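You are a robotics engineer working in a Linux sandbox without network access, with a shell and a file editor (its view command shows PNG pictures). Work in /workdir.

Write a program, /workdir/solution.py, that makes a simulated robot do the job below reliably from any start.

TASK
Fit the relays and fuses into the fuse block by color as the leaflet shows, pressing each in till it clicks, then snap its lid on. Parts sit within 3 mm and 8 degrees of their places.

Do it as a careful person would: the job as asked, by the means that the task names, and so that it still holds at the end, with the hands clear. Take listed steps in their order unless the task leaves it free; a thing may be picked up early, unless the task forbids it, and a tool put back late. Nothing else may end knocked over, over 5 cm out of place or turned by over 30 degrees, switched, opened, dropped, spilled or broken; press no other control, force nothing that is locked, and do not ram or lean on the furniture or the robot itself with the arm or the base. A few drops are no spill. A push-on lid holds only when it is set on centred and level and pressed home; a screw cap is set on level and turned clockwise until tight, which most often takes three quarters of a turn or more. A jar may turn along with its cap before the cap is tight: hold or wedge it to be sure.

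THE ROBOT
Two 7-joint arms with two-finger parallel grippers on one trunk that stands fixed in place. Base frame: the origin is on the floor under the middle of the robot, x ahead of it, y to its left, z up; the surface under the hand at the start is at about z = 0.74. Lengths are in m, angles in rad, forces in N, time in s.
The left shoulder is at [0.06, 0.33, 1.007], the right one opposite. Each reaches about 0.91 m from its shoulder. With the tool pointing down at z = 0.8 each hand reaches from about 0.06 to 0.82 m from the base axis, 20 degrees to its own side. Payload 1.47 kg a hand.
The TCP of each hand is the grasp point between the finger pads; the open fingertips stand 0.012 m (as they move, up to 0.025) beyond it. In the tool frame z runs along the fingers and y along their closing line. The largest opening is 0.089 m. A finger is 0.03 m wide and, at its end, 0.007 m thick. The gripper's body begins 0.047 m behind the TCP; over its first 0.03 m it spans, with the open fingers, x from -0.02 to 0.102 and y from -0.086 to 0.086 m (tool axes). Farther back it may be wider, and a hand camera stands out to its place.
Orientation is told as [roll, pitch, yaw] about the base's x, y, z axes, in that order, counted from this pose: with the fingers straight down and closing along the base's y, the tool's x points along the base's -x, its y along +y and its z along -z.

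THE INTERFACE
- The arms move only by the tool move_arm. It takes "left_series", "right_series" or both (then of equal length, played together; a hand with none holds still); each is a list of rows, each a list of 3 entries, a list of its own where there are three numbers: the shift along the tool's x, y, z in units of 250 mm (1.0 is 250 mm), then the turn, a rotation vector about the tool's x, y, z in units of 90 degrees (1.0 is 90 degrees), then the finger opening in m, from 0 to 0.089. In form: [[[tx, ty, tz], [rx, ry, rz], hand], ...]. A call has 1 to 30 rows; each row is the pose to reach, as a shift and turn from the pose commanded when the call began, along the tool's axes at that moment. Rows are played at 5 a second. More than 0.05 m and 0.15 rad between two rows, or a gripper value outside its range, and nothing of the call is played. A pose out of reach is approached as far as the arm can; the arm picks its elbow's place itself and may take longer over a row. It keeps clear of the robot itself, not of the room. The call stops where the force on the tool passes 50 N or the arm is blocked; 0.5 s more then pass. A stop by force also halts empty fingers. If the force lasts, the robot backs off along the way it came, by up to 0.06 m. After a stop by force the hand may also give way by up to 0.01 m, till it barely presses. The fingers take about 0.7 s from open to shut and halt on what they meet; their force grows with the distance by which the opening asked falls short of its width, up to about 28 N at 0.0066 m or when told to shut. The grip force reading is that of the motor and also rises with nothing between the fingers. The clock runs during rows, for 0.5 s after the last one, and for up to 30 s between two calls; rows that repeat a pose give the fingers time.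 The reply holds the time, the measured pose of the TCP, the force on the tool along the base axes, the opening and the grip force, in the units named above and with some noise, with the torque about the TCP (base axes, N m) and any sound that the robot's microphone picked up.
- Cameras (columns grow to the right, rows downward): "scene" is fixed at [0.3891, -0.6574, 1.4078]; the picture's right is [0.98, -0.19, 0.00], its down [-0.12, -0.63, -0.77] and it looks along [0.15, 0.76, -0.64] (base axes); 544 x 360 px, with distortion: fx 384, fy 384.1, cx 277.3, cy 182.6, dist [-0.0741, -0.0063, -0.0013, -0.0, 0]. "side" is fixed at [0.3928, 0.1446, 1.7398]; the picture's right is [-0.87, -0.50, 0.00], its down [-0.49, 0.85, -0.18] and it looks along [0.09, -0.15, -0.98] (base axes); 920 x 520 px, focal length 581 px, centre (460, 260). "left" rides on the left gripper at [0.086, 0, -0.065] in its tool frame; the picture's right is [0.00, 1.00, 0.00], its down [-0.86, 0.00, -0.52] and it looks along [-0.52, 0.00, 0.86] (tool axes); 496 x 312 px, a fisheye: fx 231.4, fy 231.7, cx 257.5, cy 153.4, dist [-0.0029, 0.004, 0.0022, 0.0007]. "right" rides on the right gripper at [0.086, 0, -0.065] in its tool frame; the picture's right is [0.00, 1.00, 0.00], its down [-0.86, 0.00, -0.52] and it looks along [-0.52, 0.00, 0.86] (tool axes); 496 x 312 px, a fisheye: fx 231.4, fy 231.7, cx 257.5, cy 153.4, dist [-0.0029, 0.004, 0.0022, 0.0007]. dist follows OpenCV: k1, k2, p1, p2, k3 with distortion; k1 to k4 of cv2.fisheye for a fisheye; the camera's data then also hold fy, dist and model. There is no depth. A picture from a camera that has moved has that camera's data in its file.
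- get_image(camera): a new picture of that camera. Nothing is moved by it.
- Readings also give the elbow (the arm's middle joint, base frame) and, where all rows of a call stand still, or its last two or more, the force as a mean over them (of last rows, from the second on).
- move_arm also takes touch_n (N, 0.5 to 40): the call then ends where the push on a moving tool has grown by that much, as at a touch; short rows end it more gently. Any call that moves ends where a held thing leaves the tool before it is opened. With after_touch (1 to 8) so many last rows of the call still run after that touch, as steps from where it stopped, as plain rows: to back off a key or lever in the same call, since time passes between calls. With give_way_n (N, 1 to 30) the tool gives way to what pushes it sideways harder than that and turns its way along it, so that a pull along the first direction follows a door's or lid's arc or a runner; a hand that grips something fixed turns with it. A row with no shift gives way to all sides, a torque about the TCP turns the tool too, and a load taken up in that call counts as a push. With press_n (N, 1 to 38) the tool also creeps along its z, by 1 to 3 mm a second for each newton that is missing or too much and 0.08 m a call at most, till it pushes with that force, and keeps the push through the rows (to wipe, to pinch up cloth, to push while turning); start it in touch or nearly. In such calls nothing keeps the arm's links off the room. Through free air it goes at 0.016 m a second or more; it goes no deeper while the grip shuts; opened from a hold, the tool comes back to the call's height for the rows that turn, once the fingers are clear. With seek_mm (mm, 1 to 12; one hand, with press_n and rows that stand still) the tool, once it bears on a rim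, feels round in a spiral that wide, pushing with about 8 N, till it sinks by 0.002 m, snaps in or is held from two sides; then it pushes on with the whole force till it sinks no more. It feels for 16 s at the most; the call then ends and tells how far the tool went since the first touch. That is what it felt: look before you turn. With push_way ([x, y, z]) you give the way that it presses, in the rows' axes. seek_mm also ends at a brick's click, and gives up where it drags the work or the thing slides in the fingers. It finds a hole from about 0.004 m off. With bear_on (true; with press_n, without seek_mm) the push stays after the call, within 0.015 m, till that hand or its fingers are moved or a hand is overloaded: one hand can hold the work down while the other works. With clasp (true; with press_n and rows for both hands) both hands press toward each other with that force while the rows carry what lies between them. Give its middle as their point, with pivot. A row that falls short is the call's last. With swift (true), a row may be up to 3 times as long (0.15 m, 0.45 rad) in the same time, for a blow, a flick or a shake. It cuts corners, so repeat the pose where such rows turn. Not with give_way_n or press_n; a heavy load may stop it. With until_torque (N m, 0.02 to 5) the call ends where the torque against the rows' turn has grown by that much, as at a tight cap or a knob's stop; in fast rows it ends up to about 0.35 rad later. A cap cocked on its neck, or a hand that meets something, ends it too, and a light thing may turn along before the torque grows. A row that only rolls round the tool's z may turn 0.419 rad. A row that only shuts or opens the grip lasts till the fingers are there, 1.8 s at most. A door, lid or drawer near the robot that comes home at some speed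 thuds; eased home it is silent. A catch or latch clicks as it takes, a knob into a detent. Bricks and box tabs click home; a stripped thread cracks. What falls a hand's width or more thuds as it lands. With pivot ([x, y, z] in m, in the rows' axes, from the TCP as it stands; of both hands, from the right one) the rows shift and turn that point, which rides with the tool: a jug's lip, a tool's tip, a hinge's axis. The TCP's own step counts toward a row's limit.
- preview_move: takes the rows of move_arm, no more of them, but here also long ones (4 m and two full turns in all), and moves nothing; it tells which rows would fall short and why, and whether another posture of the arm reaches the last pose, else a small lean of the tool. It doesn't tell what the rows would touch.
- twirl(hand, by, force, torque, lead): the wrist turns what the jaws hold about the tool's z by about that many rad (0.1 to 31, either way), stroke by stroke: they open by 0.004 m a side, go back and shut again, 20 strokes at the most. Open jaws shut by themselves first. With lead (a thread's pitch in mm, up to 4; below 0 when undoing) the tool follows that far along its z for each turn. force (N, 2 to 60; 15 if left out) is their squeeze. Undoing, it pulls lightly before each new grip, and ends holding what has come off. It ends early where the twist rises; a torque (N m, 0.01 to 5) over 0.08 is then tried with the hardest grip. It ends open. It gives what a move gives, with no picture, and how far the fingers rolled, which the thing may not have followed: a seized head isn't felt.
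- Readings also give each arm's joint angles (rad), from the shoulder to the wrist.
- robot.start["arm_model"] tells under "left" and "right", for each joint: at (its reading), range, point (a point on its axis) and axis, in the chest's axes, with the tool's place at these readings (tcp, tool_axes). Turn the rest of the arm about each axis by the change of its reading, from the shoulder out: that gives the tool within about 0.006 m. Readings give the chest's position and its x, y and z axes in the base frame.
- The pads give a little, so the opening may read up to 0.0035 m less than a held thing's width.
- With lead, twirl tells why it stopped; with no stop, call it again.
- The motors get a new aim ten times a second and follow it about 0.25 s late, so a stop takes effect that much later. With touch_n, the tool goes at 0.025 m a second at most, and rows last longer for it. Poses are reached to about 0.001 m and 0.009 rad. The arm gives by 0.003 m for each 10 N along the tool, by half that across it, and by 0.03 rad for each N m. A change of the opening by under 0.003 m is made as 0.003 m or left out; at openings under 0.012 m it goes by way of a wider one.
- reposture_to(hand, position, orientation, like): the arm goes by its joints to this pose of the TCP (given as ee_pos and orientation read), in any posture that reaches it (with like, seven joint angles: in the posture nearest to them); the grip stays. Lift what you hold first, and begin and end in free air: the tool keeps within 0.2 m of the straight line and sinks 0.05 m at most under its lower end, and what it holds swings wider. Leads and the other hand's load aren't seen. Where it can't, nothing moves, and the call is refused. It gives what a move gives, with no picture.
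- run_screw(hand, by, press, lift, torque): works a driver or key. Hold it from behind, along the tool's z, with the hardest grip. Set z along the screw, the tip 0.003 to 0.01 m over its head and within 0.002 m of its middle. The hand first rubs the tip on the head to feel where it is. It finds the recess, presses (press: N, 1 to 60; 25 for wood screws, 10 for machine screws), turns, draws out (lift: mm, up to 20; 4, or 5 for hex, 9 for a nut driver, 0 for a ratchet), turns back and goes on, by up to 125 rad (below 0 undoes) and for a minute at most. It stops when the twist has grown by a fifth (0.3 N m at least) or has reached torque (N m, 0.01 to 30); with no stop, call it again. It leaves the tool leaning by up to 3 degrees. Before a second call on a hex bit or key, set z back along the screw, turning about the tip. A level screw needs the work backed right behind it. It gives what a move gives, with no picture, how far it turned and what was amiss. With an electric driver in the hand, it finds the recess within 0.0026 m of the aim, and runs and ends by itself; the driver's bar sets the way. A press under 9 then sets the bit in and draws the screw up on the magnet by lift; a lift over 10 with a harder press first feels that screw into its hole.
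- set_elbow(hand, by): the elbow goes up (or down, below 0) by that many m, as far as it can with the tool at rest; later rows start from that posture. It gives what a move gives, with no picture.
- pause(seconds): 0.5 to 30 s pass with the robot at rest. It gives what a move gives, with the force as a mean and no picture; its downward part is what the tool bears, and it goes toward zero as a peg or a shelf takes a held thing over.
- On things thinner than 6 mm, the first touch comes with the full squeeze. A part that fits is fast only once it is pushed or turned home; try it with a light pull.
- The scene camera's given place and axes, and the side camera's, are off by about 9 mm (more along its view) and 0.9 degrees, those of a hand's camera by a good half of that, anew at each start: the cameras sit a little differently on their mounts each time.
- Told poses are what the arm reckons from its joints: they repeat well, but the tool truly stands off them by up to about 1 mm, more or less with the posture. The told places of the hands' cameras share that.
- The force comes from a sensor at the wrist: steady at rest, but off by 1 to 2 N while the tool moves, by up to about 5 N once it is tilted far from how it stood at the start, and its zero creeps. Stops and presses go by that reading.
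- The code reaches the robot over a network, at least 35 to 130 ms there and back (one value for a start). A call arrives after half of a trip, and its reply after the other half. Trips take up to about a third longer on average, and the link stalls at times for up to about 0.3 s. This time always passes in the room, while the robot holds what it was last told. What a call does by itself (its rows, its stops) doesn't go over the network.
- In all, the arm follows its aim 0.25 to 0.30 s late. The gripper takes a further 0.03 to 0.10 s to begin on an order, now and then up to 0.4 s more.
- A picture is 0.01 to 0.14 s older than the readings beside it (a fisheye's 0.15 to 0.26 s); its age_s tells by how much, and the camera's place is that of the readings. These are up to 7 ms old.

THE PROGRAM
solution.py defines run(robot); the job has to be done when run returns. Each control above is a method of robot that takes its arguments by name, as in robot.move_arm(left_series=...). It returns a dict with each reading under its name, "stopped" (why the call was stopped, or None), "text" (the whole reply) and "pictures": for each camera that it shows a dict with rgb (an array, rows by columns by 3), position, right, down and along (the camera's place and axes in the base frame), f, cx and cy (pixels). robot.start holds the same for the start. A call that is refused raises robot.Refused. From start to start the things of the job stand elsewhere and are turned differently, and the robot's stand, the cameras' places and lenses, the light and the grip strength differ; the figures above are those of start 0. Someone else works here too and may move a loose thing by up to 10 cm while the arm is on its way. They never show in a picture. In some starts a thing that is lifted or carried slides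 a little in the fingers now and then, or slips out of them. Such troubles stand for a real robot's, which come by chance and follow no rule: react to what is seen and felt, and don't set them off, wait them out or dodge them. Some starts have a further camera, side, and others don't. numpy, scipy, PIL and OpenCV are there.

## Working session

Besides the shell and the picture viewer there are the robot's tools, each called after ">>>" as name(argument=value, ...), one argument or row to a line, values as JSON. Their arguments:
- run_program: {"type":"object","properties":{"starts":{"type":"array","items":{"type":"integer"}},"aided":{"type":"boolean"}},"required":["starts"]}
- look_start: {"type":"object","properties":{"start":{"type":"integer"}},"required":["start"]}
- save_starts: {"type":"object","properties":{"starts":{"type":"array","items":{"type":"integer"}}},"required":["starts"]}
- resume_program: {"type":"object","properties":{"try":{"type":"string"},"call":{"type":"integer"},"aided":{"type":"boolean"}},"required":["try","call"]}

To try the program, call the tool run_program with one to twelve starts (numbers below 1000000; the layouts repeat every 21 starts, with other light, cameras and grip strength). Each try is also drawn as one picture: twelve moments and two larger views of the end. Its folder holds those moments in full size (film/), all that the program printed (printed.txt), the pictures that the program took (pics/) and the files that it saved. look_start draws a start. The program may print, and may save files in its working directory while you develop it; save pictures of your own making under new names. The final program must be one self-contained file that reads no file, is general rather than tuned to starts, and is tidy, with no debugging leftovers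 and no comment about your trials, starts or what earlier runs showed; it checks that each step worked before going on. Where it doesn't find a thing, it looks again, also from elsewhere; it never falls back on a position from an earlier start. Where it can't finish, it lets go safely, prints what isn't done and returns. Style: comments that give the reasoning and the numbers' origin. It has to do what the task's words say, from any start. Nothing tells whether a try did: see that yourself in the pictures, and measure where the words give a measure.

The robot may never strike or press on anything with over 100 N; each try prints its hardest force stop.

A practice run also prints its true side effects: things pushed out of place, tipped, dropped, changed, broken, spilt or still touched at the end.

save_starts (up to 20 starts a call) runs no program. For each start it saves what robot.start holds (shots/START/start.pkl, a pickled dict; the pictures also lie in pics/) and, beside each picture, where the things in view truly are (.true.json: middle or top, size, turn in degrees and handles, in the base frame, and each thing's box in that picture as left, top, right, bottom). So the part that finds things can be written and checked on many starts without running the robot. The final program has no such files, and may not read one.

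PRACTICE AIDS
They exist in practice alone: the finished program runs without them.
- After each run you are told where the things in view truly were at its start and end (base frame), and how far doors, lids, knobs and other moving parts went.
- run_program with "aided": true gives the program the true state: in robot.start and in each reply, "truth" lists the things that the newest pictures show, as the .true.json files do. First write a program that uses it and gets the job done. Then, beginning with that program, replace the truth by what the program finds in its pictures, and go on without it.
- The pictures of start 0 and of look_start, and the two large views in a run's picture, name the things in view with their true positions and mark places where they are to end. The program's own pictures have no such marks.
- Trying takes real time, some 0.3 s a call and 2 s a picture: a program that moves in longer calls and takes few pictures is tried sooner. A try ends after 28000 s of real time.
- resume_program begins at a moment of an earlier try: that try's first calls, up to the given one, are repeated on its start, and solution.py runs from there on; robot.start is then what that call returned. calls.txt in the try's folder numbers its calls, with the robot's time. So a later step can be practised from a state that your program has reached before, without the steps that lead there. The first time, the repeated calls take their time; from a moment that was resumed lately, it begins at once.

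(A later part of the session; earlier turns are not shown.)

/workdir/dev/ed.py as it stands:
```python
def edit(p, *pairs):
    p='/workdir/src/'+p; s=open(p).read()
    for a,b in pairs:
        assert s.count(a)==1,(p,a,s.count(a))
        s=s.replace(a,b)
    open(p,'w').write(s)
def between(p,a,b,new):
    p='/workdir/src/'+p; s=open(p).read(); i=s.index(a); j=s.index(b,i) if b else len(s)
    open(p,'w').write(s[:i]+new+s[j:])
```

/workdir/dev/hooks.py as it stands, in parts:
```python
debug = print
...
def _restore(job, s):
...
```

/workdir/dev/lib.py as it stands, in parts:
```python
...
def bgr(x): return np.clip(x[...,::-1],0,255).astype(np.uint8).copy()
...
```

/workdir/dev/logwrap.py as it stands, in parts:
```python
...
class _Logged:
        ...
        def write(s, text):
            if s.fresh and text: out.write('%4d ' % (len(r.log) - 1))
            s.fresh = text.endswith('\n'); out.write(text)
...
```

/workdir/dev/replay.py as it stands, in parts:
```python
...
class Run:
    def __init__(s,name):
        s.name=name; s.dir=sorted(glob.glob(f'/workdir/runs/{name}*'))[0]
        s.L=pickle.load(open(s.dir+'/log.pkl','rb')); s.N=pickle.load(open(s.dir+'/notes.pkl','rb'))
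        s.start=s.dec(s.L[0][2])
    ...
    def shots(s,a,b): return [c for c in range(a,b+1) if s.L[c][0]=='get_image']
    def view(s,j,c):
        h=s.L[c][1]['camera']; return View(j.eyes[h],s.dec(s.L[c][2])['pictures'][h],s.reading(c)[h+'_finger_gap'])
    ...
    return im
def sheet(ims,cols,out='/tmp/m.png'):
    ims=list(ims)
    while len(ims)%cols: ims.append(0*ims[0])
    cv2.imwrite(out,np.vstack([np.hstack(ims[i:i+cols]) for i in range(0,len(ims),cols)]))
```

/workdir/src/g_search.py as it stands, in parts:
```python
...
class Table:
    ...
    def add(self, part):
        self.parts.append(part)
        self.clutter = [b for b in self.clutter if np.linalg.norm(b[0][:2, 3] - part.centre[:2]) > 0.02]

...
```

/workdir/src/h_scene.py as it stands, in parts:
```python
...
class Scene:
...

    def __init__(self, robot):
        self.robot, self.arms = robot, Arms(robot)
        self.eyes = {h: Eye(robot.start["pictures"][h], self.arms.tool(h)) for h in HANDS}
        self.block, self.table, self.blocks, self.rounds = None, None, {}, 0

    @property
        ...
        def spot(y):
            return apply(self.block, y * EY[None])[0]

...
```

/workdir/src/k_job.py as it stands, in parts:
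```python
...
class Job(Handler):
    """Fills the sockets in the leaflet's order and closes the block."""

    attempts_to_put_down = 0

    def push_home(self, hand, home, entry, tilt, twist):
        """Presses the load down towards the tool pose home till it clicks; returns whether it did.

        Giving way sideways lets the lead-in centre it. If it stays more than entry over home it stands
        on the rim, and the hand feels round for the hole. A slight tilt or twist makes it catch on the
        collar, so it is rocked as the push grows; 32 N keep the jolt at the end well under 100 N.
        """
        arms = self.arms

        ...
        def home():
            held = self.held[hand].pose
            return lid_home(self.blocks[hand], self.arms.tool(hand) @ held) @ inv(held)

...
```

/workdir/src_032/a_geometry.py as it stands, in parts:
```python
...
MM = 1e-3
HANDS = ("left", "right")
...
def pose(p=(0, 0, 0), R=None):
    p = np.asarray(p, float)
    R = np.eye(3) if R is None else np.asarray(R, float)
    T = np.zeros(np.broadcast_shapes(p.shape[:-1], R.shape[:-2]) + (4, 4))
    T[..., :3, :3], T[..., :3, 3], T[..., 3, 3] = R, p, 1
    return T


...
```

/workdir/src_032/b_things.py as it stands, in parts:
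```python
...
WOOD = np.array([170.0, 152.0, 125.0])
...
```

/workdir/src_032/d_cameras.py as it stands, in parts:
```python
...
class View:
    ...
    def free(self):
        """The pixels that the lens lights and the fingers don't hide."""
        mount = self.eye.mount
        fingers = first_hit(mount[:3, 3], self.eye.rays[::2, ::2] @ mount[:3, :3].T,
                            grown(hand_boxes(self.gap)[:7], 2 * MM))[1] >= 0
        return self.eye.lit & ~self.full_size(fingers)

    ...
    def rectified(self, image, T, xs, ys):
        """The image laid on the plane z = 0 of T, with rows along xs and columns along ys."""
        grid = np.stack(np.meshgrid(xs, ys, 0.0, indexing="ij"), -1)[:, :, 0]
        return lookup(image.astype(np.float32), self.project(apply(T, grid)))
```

>>> run_program(
  starts=[30,52,57,58,59,60,61,62],
  aided=true,
)

```text
start 30: the program ran to its end; ended at 1619 s after 1013 calls; force stops 0; side effects: none; picture: runs/034_start30/film.png
truly, at the start (base frame, m): red fuse middle [0.597, 0.256, 0.744], turned 33.0 degrees; yellow fuse middle [0.372, 0.059, 0.744], turned -145.0 degrees; blue fuse middle [0.731, 0.14, 0.744], turned -117.0 degrees; green fuse middle [0.498, 0.121, 0.744], turned -114.0 degrees; brown fuse middle [0.405, 0.236, 0.744], turned -106.0 degrees; orange fuse middle [0.598, 0.119, 0.744], turned -72.0 degrees; white fuse middle [0.673, 0.185, 0.762], turned 0.0 degrees; black relay middle [0.614, -0.137, 0.754], turned 90.0 degrees; grey relay middle [0.565, -0.164, 0.754], turned -147.0 degrees; black relay middle [0.43, -0.013, 0.754], turned 96.0 degrees; purple relay middle [0.734, -0.17, 0.748], turned -12.0 degrees; teal relay middle [0.66, -0.308, 0.748], turned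 -24.0 degrees; fuse block lid middle [0.7, -0.02, 0.767], turned -90.0 degrees
truly, at the end (base frame, m): red fuse middle [0.511, 0.064, 0.775], turned 90.0 degrees; yellow fuse middle [0.511, 0.036, 0.775], turned 90.0 degrees; blue fuse middle [0.511, 0.008, 0.775], turned -90.0 degrees; green fuse middle [0.511, -0.02, 0.775], turned 90.0 degrees; brown fuse middle [0.511, -0.048, 0.775], turned 90.0 degrees; orange fuse middle [0.511, -0.076, 0.775], turned -90.0 degrees; white fuse middle [0.511, -0.104, 0.775], turned 90.0 degrees; black relay middle [0.565, -0.03, 0.777], turned -90.0 degrees; grey relay middle [0.565, 0.016, 0.777], turned -90.0 degrees; black relay middle [0.565, 0.062, 0.777], turned -90.0 degrees; purple relay middle [0.565, -0.072, 0.777], turned -90.0 degrees; teal relay middle [0.565, -0.108, 0.777], turned 91.0 degrees; fuse block lid middle [0.54, -0.02, 0.791], turned -90.0 degrees; decoy wing middle [0.466, 0.55, 0.759], turned 180.0 degrees; spacer sleeve middle [0.503, -0.44, 0.751], turned -90.0 degrees; main gear middle [0.503, -0.515, 0.744], turned -90.0 degrees
 163 TROUBLE grey part it slipped out of the left hand 
 359 TROUBLE teal part it slipped out of the right hand 
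 382 TROUBLE teal part the fingers got no proper hold 
 640 TROUBLE blue part it slipped out of the left hand 
1013 RESULT [] 1618.5

start 52: the program ran to its end; ended at 1435 s after 907 calls; force stops 0; side effects: none; picture: runs/034_start52/film.png
truly, at the start (base frame, m): red fuse middle [0.633, 0.285, 0.762], turned 0.0 degrees; yellow fuse middle [0.574, 0.355, 0.744], turned -129.0 degrees; blue fuse middle [0.749, 0.33, 0.744], turned -104.0 degrees; green fuse middle [0.477, 0.226, 0.744], turned -127.0 degrees; brown fuse middle [0.46, 0.327, 0.744], turned -165.0 degrees; orange fuse middle [0.593, 0.285, 0.762], turned 0.0 degrees; white fuse middle [0.707, 0.329, 0.744], turned -125.0 degrees; black relay middle [0.656, -0.059, 0.754], turned -135.0 degrees; grey relay middle [0.451, -0.003, 0.754], turned -153.0 degrees; black relay middle [0.371, 0.015, 0.754], turned 153.0 degrees; purple relay middle [0.825, -0.18, 0.748], turned 148.0 degrees; teal relay middle [0.639, -0.178, 0.748], turned 55.0 degrees; fuse block lid middle [0.691, 0.1, 0.767], turned -90.0 degrees; decoy wing middle [0.466, 0.65, 0.759], turned -180.0 degrees; spacer sleeve middle [0.503, -0.34, 0.751], turned -90.0 degrees
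truly, at the end (base frame, m): red fuse middle [0.511, 0.164, 0.775], turned 90.0 degrees; yellow fuse middle [0.511, 0.136, 0.776], turned 90.0 degrees; blue fuse middle [0.511, 0.108, 0.775], turned 90.0 degrees; green fuse middle [0.511, 0.08, 0.775], turned -90.0 degrees; brown fuse middle [0.511, 0.052, 0.775], turned 90.0 degrees; orange fuse middle [0.511, 0.024, 0.775], turned 90.0 degrees; white fuse middle [0.511, -0.004, 0.775], turned 90.0 degrees; black relay middle [0.565, 0.07, 0.777], turned 90.0 degrees; grey relay middle [0.565, 0.116, 0.777], turned -90.0 degrees; black relay middle [0.565, 0.162, 0.777], turned 90.0 degrees; purple relay middle [0.565, 0.028, 0.777], turned -90.0 degrees; teal relay middle [0.565, -0.008, 0.777], turned 90.0 degrees; fuse block lid middle [0.54, 0.08, 0.791], turned -90.0 degrees; main gear middle [0.503, -0.415, 0.744], turned -90.0 degrees; spacer sleeve middle [0.503, -0.34, 0.751], turned -90.0 degrees; steel drag washer middle [0.58, -0.407, 0.761], turned -90.0 degrees
 907 RESULT [] 1434.9

start 57: the program ran to its end; ended at 1386 s after 872 calls; force stops 0; side effects: none; picture: runs/034_start57/film.png
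truly, at the start (base frame, m): red fuse middle [0.749, 0.027, 0.744], turned 96.0 degrees; yellow fuse middle [0.502, 0.041, 0.744], turned -67.0 degrees; blue fuse middle [0.801, 0.107, 0.744], turned -130.0 degrees; green fuse middle [0.603, 0.085, 0.762], turned 0.0 degrees; brown fuse middle [0.461, -0.151, 0.744], turned 151.0 degrees; orange fuse middle [0.678, 0.023, 0.744], turned -41.0 degrees; white fuse middle [0.73, 0.148, 0.744], turned 143.0 degrees; black relay middle [0.62, -0.463, 0.754], turned 141.0 degrees; grey relay middle [0.49, -0.247, 0.754], turned 97.0 degrees; black relay middle [0.414, -0.364, 0.754], turned -138.0 degrees; purple relay middle [0.745, -0.426, 0.748], turned -64.0 degrees; teal relay middle [0.595, -0.408, 0.748], turned -174.0 degrees; fuse block lid middle [0.761, -0.149, 0.767], turned 89.0 degrees; decoy wing middle [0.516, 0.45, 0.759], turned -180.0 degrees
truly, at the end (base frame, m): red fuse middle [0.561, -0.036, 0.775], turned 90.0 degrees; yellow fuse middle [0.561, -0.064, 0.775], turned 90.0 degrees; blue fuse middle [0.561, -0.092, 0.775], turned 90.0 degrees; green fuse middle [0.561, -0.12, 0.775], turned 90.0 degrees; brown fuse middle [0.561, -0.148, 0.775], turned -90.0 degrees; orange fuse middle [0.561, -0.176, 0.775], turned 90.0 degrees; white fuse middle [0.561, -0.204, 0.775], turned 90.0 degrees; black relay middle [0.615, -0.13, 0.777], turned 90.0 degrees; grey relay middle [0.615, -0.084, 0.777], turned -90.0 degrees; black relay middle [0.615, -0.038, 0.777], turned -90.0 degrees; purple relay middle [0.615, -0.172, 0.777], turned 90.0 degrees; teal relay middle [0.615, -0.208, 0.777], turned 90.0 degrees; fuse block lid middle [0.59, -0.12, 0.791], turned 90.0 degrees; decoy wing middle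 [0.516, 0.45, 0.759], turned -180.0 degrees; spacer sleeve middle [0.553, -0.54, 0.751], turned -90.0 degrees; main gear middle [0.553, -0.615, 0.744], turned -90.0 degrees
 820 TROUBLE lid it is not where it was 
 872 RESULT [] 1385.9

start 58: the program ran to its end; ended at 1649 s after 1019 calls; force stops 0; side effects: none; picture: runs/034_start58/film.png
truly, at the start (base frame, m): red fuse middle [0.685, 0.357, 0.744], turned 145.0 degrees; yellow fuse middle [0.591, 0.378, 0.744], turned -66.0 degrees; blue fuse middle [0.736, 0.34, 0.744], turned -166.0 degrees; green fuse middle [0.549, 0.338, 0.744], turned -124.0 degrees; brown fuse middle [0.471, 0.275, 0.744], turned 73.0 degrees; orange fuse middle [0.63, 0.377, 0.744], turned -177.0 degrees; white fuse middle [0.832, 0.354, 0.744], turned -143.0 degrees; black relay middle [0.701, -0.125, 0.764], turned 0.0 degrees; grey relay middle [0.473, 0.028, 0.754], turned -69.0 degrees; black relay middle [0.447, -0.047, 0.754], turned 28.0 degrees; purple relay middle [0.759, -0.068, 0.748], turned -68.0 degrees; teal relay middle [0.645, -0.069, 0.748], turned 62.0 degrees; fuse block lid middle [0.716, 0.089, 0.767], turned -88.0 degrees; spacer sleeve middle [0.553, -0.34, 0.751], turned -90.0 degrees; carbon drag washer middle [0.63, -0.343, 0.761], turned -90.0 degrees; main gear middle [0.553, -0.415, 0.744], turned -90.0 degrees
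truly, at the end (base frame, m): red fuse middle [0.561, 0.164, 0.775], turned 90.0 degrees; yellow fuse middle [0.561, 0.136, 0.775], turned -90.0 degrees; blue fuse middle [0.561, 0.108, 0.776], turned -90.0 degrees; green fuse middle [0.561, 0.08, 0.776], turned -90.0 degrees; brown fuse middle [0.561, 0.052, 0.775], turned -90.0 degrees; orange fuse middle [0.561, 0.024, 0.775], turned 90.0 degrees; white fuse middle [0.561, -0.004, 0.775], turned -90.0 degrees; black relay middle [0.615, 0.162, 0.777], turned 90.0 degrees; grey relay middle [0.615, 0.116, 0.777], turned 90.0 degrees; black relay middle [0.615, 0.07, 0.777], turned 90.0 degrees; purple relay middle [0.615, 0.028, 0.777], turned -90.0 degrees; teal relay middle [0.615, -0.008, 0.777], turned -90.0 degrees; fuse block lid middle [0.59, 0.08, 0.791], turned -90.0 degrees; main gear middle [0.553, -0.415, 0.744], turned -90.0 degrees; spacer sleeve middle [0.553, -0.34, 0.751], turned -90.0 degrees; decoy wing middle [0.516, 0.65, 0.759], turned -180.0 degrees
 157 TROUBLE black part it slipped out of the right hand 
 361 TROUBLE teal part it slipped out of the left hand 
1019 RESULT [] 1649.3

start 59: the program ran to its end; ended at 1357 s after 867 calls; force stops 0; side effects: none; picture: runs/034_start59/film.png
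truly, at the start (base frame, m): red fuse middle [0.672, 0.135, 0.744], turned -62.0 degrees; yellow fuse middle [0.529, 0.117, 0.749], turned 101.0 degrees; blue fuse middle [0.713, 0.185, 0.762], turned 0.0 degrees; green fuse middle [0.553, 0.185, 0.762], turned 0.0 degrees; brown fuse middle [0.372, 0.08, 0.744], turned 11.0 degrees; orange fuse middle [0.608, 0.134, 0.744], turned -51.0 degrees; white fuse middle [0.773, 0.228, 0.744], turned 63.0 degrees; black relay middle [0.626, -0.171, 0.754], turned -153.0 degrees; grey relay middle [0.633, -0.287, 0.754], turned 179.0 degrees; black relay middle [0.375, -0.063, 0.754], turned 76.0 degrees; purple relay middle [0.718, -0.17, 0.748], turned 163.0 degrees; teal relay middle [0.561, -0.29, 0.748], turned -65.0 degrees; fuse block lid middle [0.694, -0.013, 0.767], turned -85.0 degrees; decoy wing middle [0.466, 0.55, 0.759], turned -180.0 degrees
truly, at the end (base frame, m): red fuse middle [0.511, 0.064, 0.775], turned -90.0 degrees; yellow fuse middle [0.511, 0.036, 0.775], turned 90.0 degrees; blue fuse middle [0.511, 0.008, 0.775], turned 90.0 degrees; green fuse middle [0.511, -0.02, 0.775], turned 90.0 degrees; brown fuse middle [0.511, -0.048, 0.776], turned 89.0 degrees; orange fuse middle [0.511, -0.076, 0.775], turned -90.0 degrees; white fuse middle [0.511, -0.104, 0.775], turned 90.0 degrees; black relay middle [0.565, -0.03, 0.777], turned 90.0 degrees; grey relay middle [0.565, 0.016, 0.777], turned -90.0 degrees; black relay middle [0.565, 0.062, 0.777], turned -90.0 degrees; purple relay middle [0.565, -0.072, 0.777], turned -90.0 degrees; teal relay middle [0.565, -0.108, 0.777], turned -90.0 degrees; fuse block lid middle [0.54, -0.02, 0.791], turned -90.0 degrees; decoy wing middle [0.466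, 0.55, 0.759], turned -180.0 degrees; spacer sleeve middle [0.503, -0.44, 0.751], turned -90.0 degrees; main gear middle [0.503, -0.515, 0.744], turned -90.0 degrees
 867 RESULT [] 1357.0

start 60: the program ran to its end; ended at 1261 s after 801 calls; force stops 0; side effects: none; picture: runs/034_start60/film.png
truly, at the start (base frame, m): red fuse middle [0.632, 0.244, 0.744], turned -86.0 degrees; yellow fuse middle [0.555, 0.217, 0.748], turned 27.0 degrees; blue fuse middle [0.681, 0.353, 0.744], turned -28.0 degrees; green fuse middle [0.572, 0.353, 0.744], turned 7.0 degrees; brown fuse middle [0.427, 0.211, 0.744], turned 33.0 degrees; orange fuse middle [0.593, 0.285, 0.762], turned 0.0 degrees; white fuse middle [0.739, 0.346, 0.744], turned -93.0 degrees; black relay middle [0.599, -0.075, 0.754], turned 45.0 degrees; grey relay middle [0.535, -0.125, 0.764], turned 0.0 degrees; black relay middle [0.396, -0.065, 0.754], turned -54.0 degrees; purple relay middle [0.716, -0.206, 0.748], turned 67.0 degrees; teal relay middle [0.593, -0.125, 0.764], turned 0.0 degrees; fuse block lid middle [0.684, 0.086, 0.767], turned -86.0 degrees; decoy wing middle [0.466, 0.65, 0.759], turned -180.0 degrees; spacer sleeve middle [0.503, -0.34, 0.751], turned -90.0 degrees
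truly, at the end (base frame, m): red fuse middle [0.511, 0.164, 0.775], turned 90.0 degrees; yellow fuse middle [0.511, 0.136, 0.775], turned -90.0 degrees; blue fuse middle [0.511, 0.108, 0.775], turned 90.0 degrees; green fuse middle [0.511, 0.08, 0.776], turned 90.0 degrees; brown fuse middle [0.511, 0.052, 0.775], turned 90.0 degrees; orange fuse middle [0.511, 0.024, 0.775], turned 90.0 degrees; white fuse middle [0.511, -0.004, 0.775], turned 90.0 degrees; black relay middle [0.565, 0.07, 0.777], turned 90.0 degrees; grey relay middle [0.565, 0.116, 0.777], turned -90.0 degrees; black relay middle [0.565, 0.162, 0.777], turned -90.0 degrees; purple relay middle [0.565, 0.028, 0.777], turned -90.0 degrees; teal relay middle [0.565, -0.008, 0.777], turned 90.0 degrees; fuse block lid middle [0.54, 0.08, 0.791], turned -90.0 degrees; main gear middle [0.503, -0.415, 0.744], turned -90.0 degrees; spacer sleeve middle [0.503, -0.34, 0.751], turned -90.0 degrees; steel drag washer middle [0.58, -0.407, 0.761], turned -90.0 degrees
 468 TROUBLE yellow part the fingers got no proper hold 
 801 RESULT [] 1260.8

start 61: the program ran to its end; ended at 1451 s after 925 calls; force stops 0; side effects: none; picture: runs/034_start61/film.png
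truly, at the start (base frame, m): red fuse middle [0.664, 0.056, 0.744], turned -179.0 degrees; yellow fuse middle [0.525, 0.303, 0.744], turned 5.0 degrees; blue fuse middle [0.663, 0.287, 0.744], turned 41.0 degrees; green fuse middle [0.634, 0.184, 0.744], turned 111.0 degrees; brown fuse middle [0.42, 0.131, 0.744], turned -48.0 degrees; orange fuse middle [0.643, 0.235, 0.762], turned 0.0 degrees; white fuse middle [0.753, 0.181, 0.744], turned 50.0 degrees; black relay middle [0.613, -0.231, 0.754], turned 154.0 degrees; grey relay middle [0.479, -0.03, 0.754], turned 56.0 degrees; black relay middle [0.415, -0.107, 0.754], turned 127.0 degrees; purple relay middle [0.77, -0.133, 0.748], turned -46.0 degrees; teal relay middle [0.657, -0.103, 0.748], turned 1.0 degrees; fuse block lid middle [0.754, 0.027, 0.767], turned -89.0 degrees
truly, at the end (base frame, m): red fuse middle [0.561, 0.114, 0.775], turned -90.0 degrees; yellow fuse middle [0.561, 0.086, 0.775], turned 89.0 degrees; blue fuse middle [0.561, 0.058, 0.775], turned 90.0 degrees; green fuse middle [0.561, 0.03, 0.775], turned -90.0 degrees; brown fuse middle [0.561, 0.002, 0.775], turned 90.0 degrees; orange fuse middle [0.561, -0.026, 0.775], turned 90.0 degrees; white fuse middle [0.561, -0.054, 0.775], turned -90.0 degrees; black relay middle [0.615, 0.02, 0.777], turned -90.0 degrees; grey relay middle [0.615, 0.066, 0.777], turned -90.0 degrees; black relay middle [0.615, 0.112, 0.777], turned -90.0 degrees; purple relay middle [0.615, -0.022, 0.777], turned -91.0 degrees; teal relay middle [0.615, -0.058, 0.777], turned -90.0 degrees; fuse block lid middle [0.59, 0.03, 0.791], turned -90.0 degrees; main gear middle [0.553, -0.465, 0.744], turned -90.0 degrees; spacer sleeve middle [0.553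, -0.39, 0.751], turned -90.0 degrees; decoy wing middle [0.516, 0.6, 0.759], turned -180.0 degrees
 221 TROUBLE black part it slipped out of the right hand 
 353 TROUBLE purple part it slipped out of the right hand 
 925 RESULT [] 1451.4

start 62: the program ran to its end; ended at 1388 s after 847 calls; force stops 0; side effects: none; picture: runs/034_start62/film.png
truly, at the start (base frame, m): red fuse middle [0.668, 0.245, 0.744], turned 97.0 degrees; yellow fuse middle [0.523, 0.119, 0.748], turned 90.0 degrees; blue fuse middle [0.652, 0.107, 0.744], turned 40.0 degrees; green fuse middle [0.551, 0.142, 0.744], turned 154.0 degrees; brown fuse middle [0.349, 0.053, 0.744], turned 153.0 degrees; orange fuse middle [0.565, 0.235, 0.744], turned -14.0 degrees; white fuse middle [0.722, 0.113, 0.744], turned -39.0 degrees; black relay middle [0.622, -0.353, 0.754], turned 176.0 degrees; grey relay middle [0.535, -0.225, 0.764], turned 0.0 degrees; black relay middle [0.565, -0.283, 0.754], turned 0.0 degrees; purple relay middle [0.704, -0.343, 0.748], turned -164.0 degrees; teal relay middle [0.6, -0.164, 0.748], turned 23.0 degrees; fuse block lid middle [0.706, -0.057, 0.767], turned -86.0 degrees; spacer sleeve middle [0.503, -0.44, 0.751], turned -90.0 degrees; carbon drag washer middle [0.58, -0.443, 0.761], turned -90.0 degrees
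truly, at the end (base frame, m): red fuse middle [0.511, 0.064, 0.775], turned 90.0 degrees; yellow fuse middle [0.511, 0.036, 0.775], turned -90.0 degrees; blue fuse middle [0.511, 0.008, 0.775], turned 90.0 degrees; green fuse middle [0.511, -0.02, 0.775], turned -90.0 degrees; brown fuse middle [0.511, -0.048, 0.775], turned 90.0 degrees; orange fuse middle [0.511, -0.076, 0.775], turned -90.0 degrees; white fuse middle [0.511, -0.104, 0.775], turned 90.0 degrees; black relay middle [0.565, -0.03, 0.777], turned -90.0 degrees; grey relay middle [0.565, 0.016, 0.777], turned -90.0 degrees; black relay middle [0.565, 0.062, 0.777], turned -90.0 degrees; purple relay middle [0.565, -0.072, 0.777], turned -90.0 degrees; teal relay middle [0.565, -0.108, 0.777], turned -90.0 degrees; fuse block lid middle [0.54, -0.02, 0.791], turned -90.0 degrees; decoy wing middle [0.466, 0.55, 0.759], turned -180.0 degrees; spacer sleeve middle [0.503, -0.44, 0.751], turned -90.0 degrees; main gear middle [0.503, -0.515, 0.744], turned -90.0 degrees
 847 RESULT [] 1387.5
```

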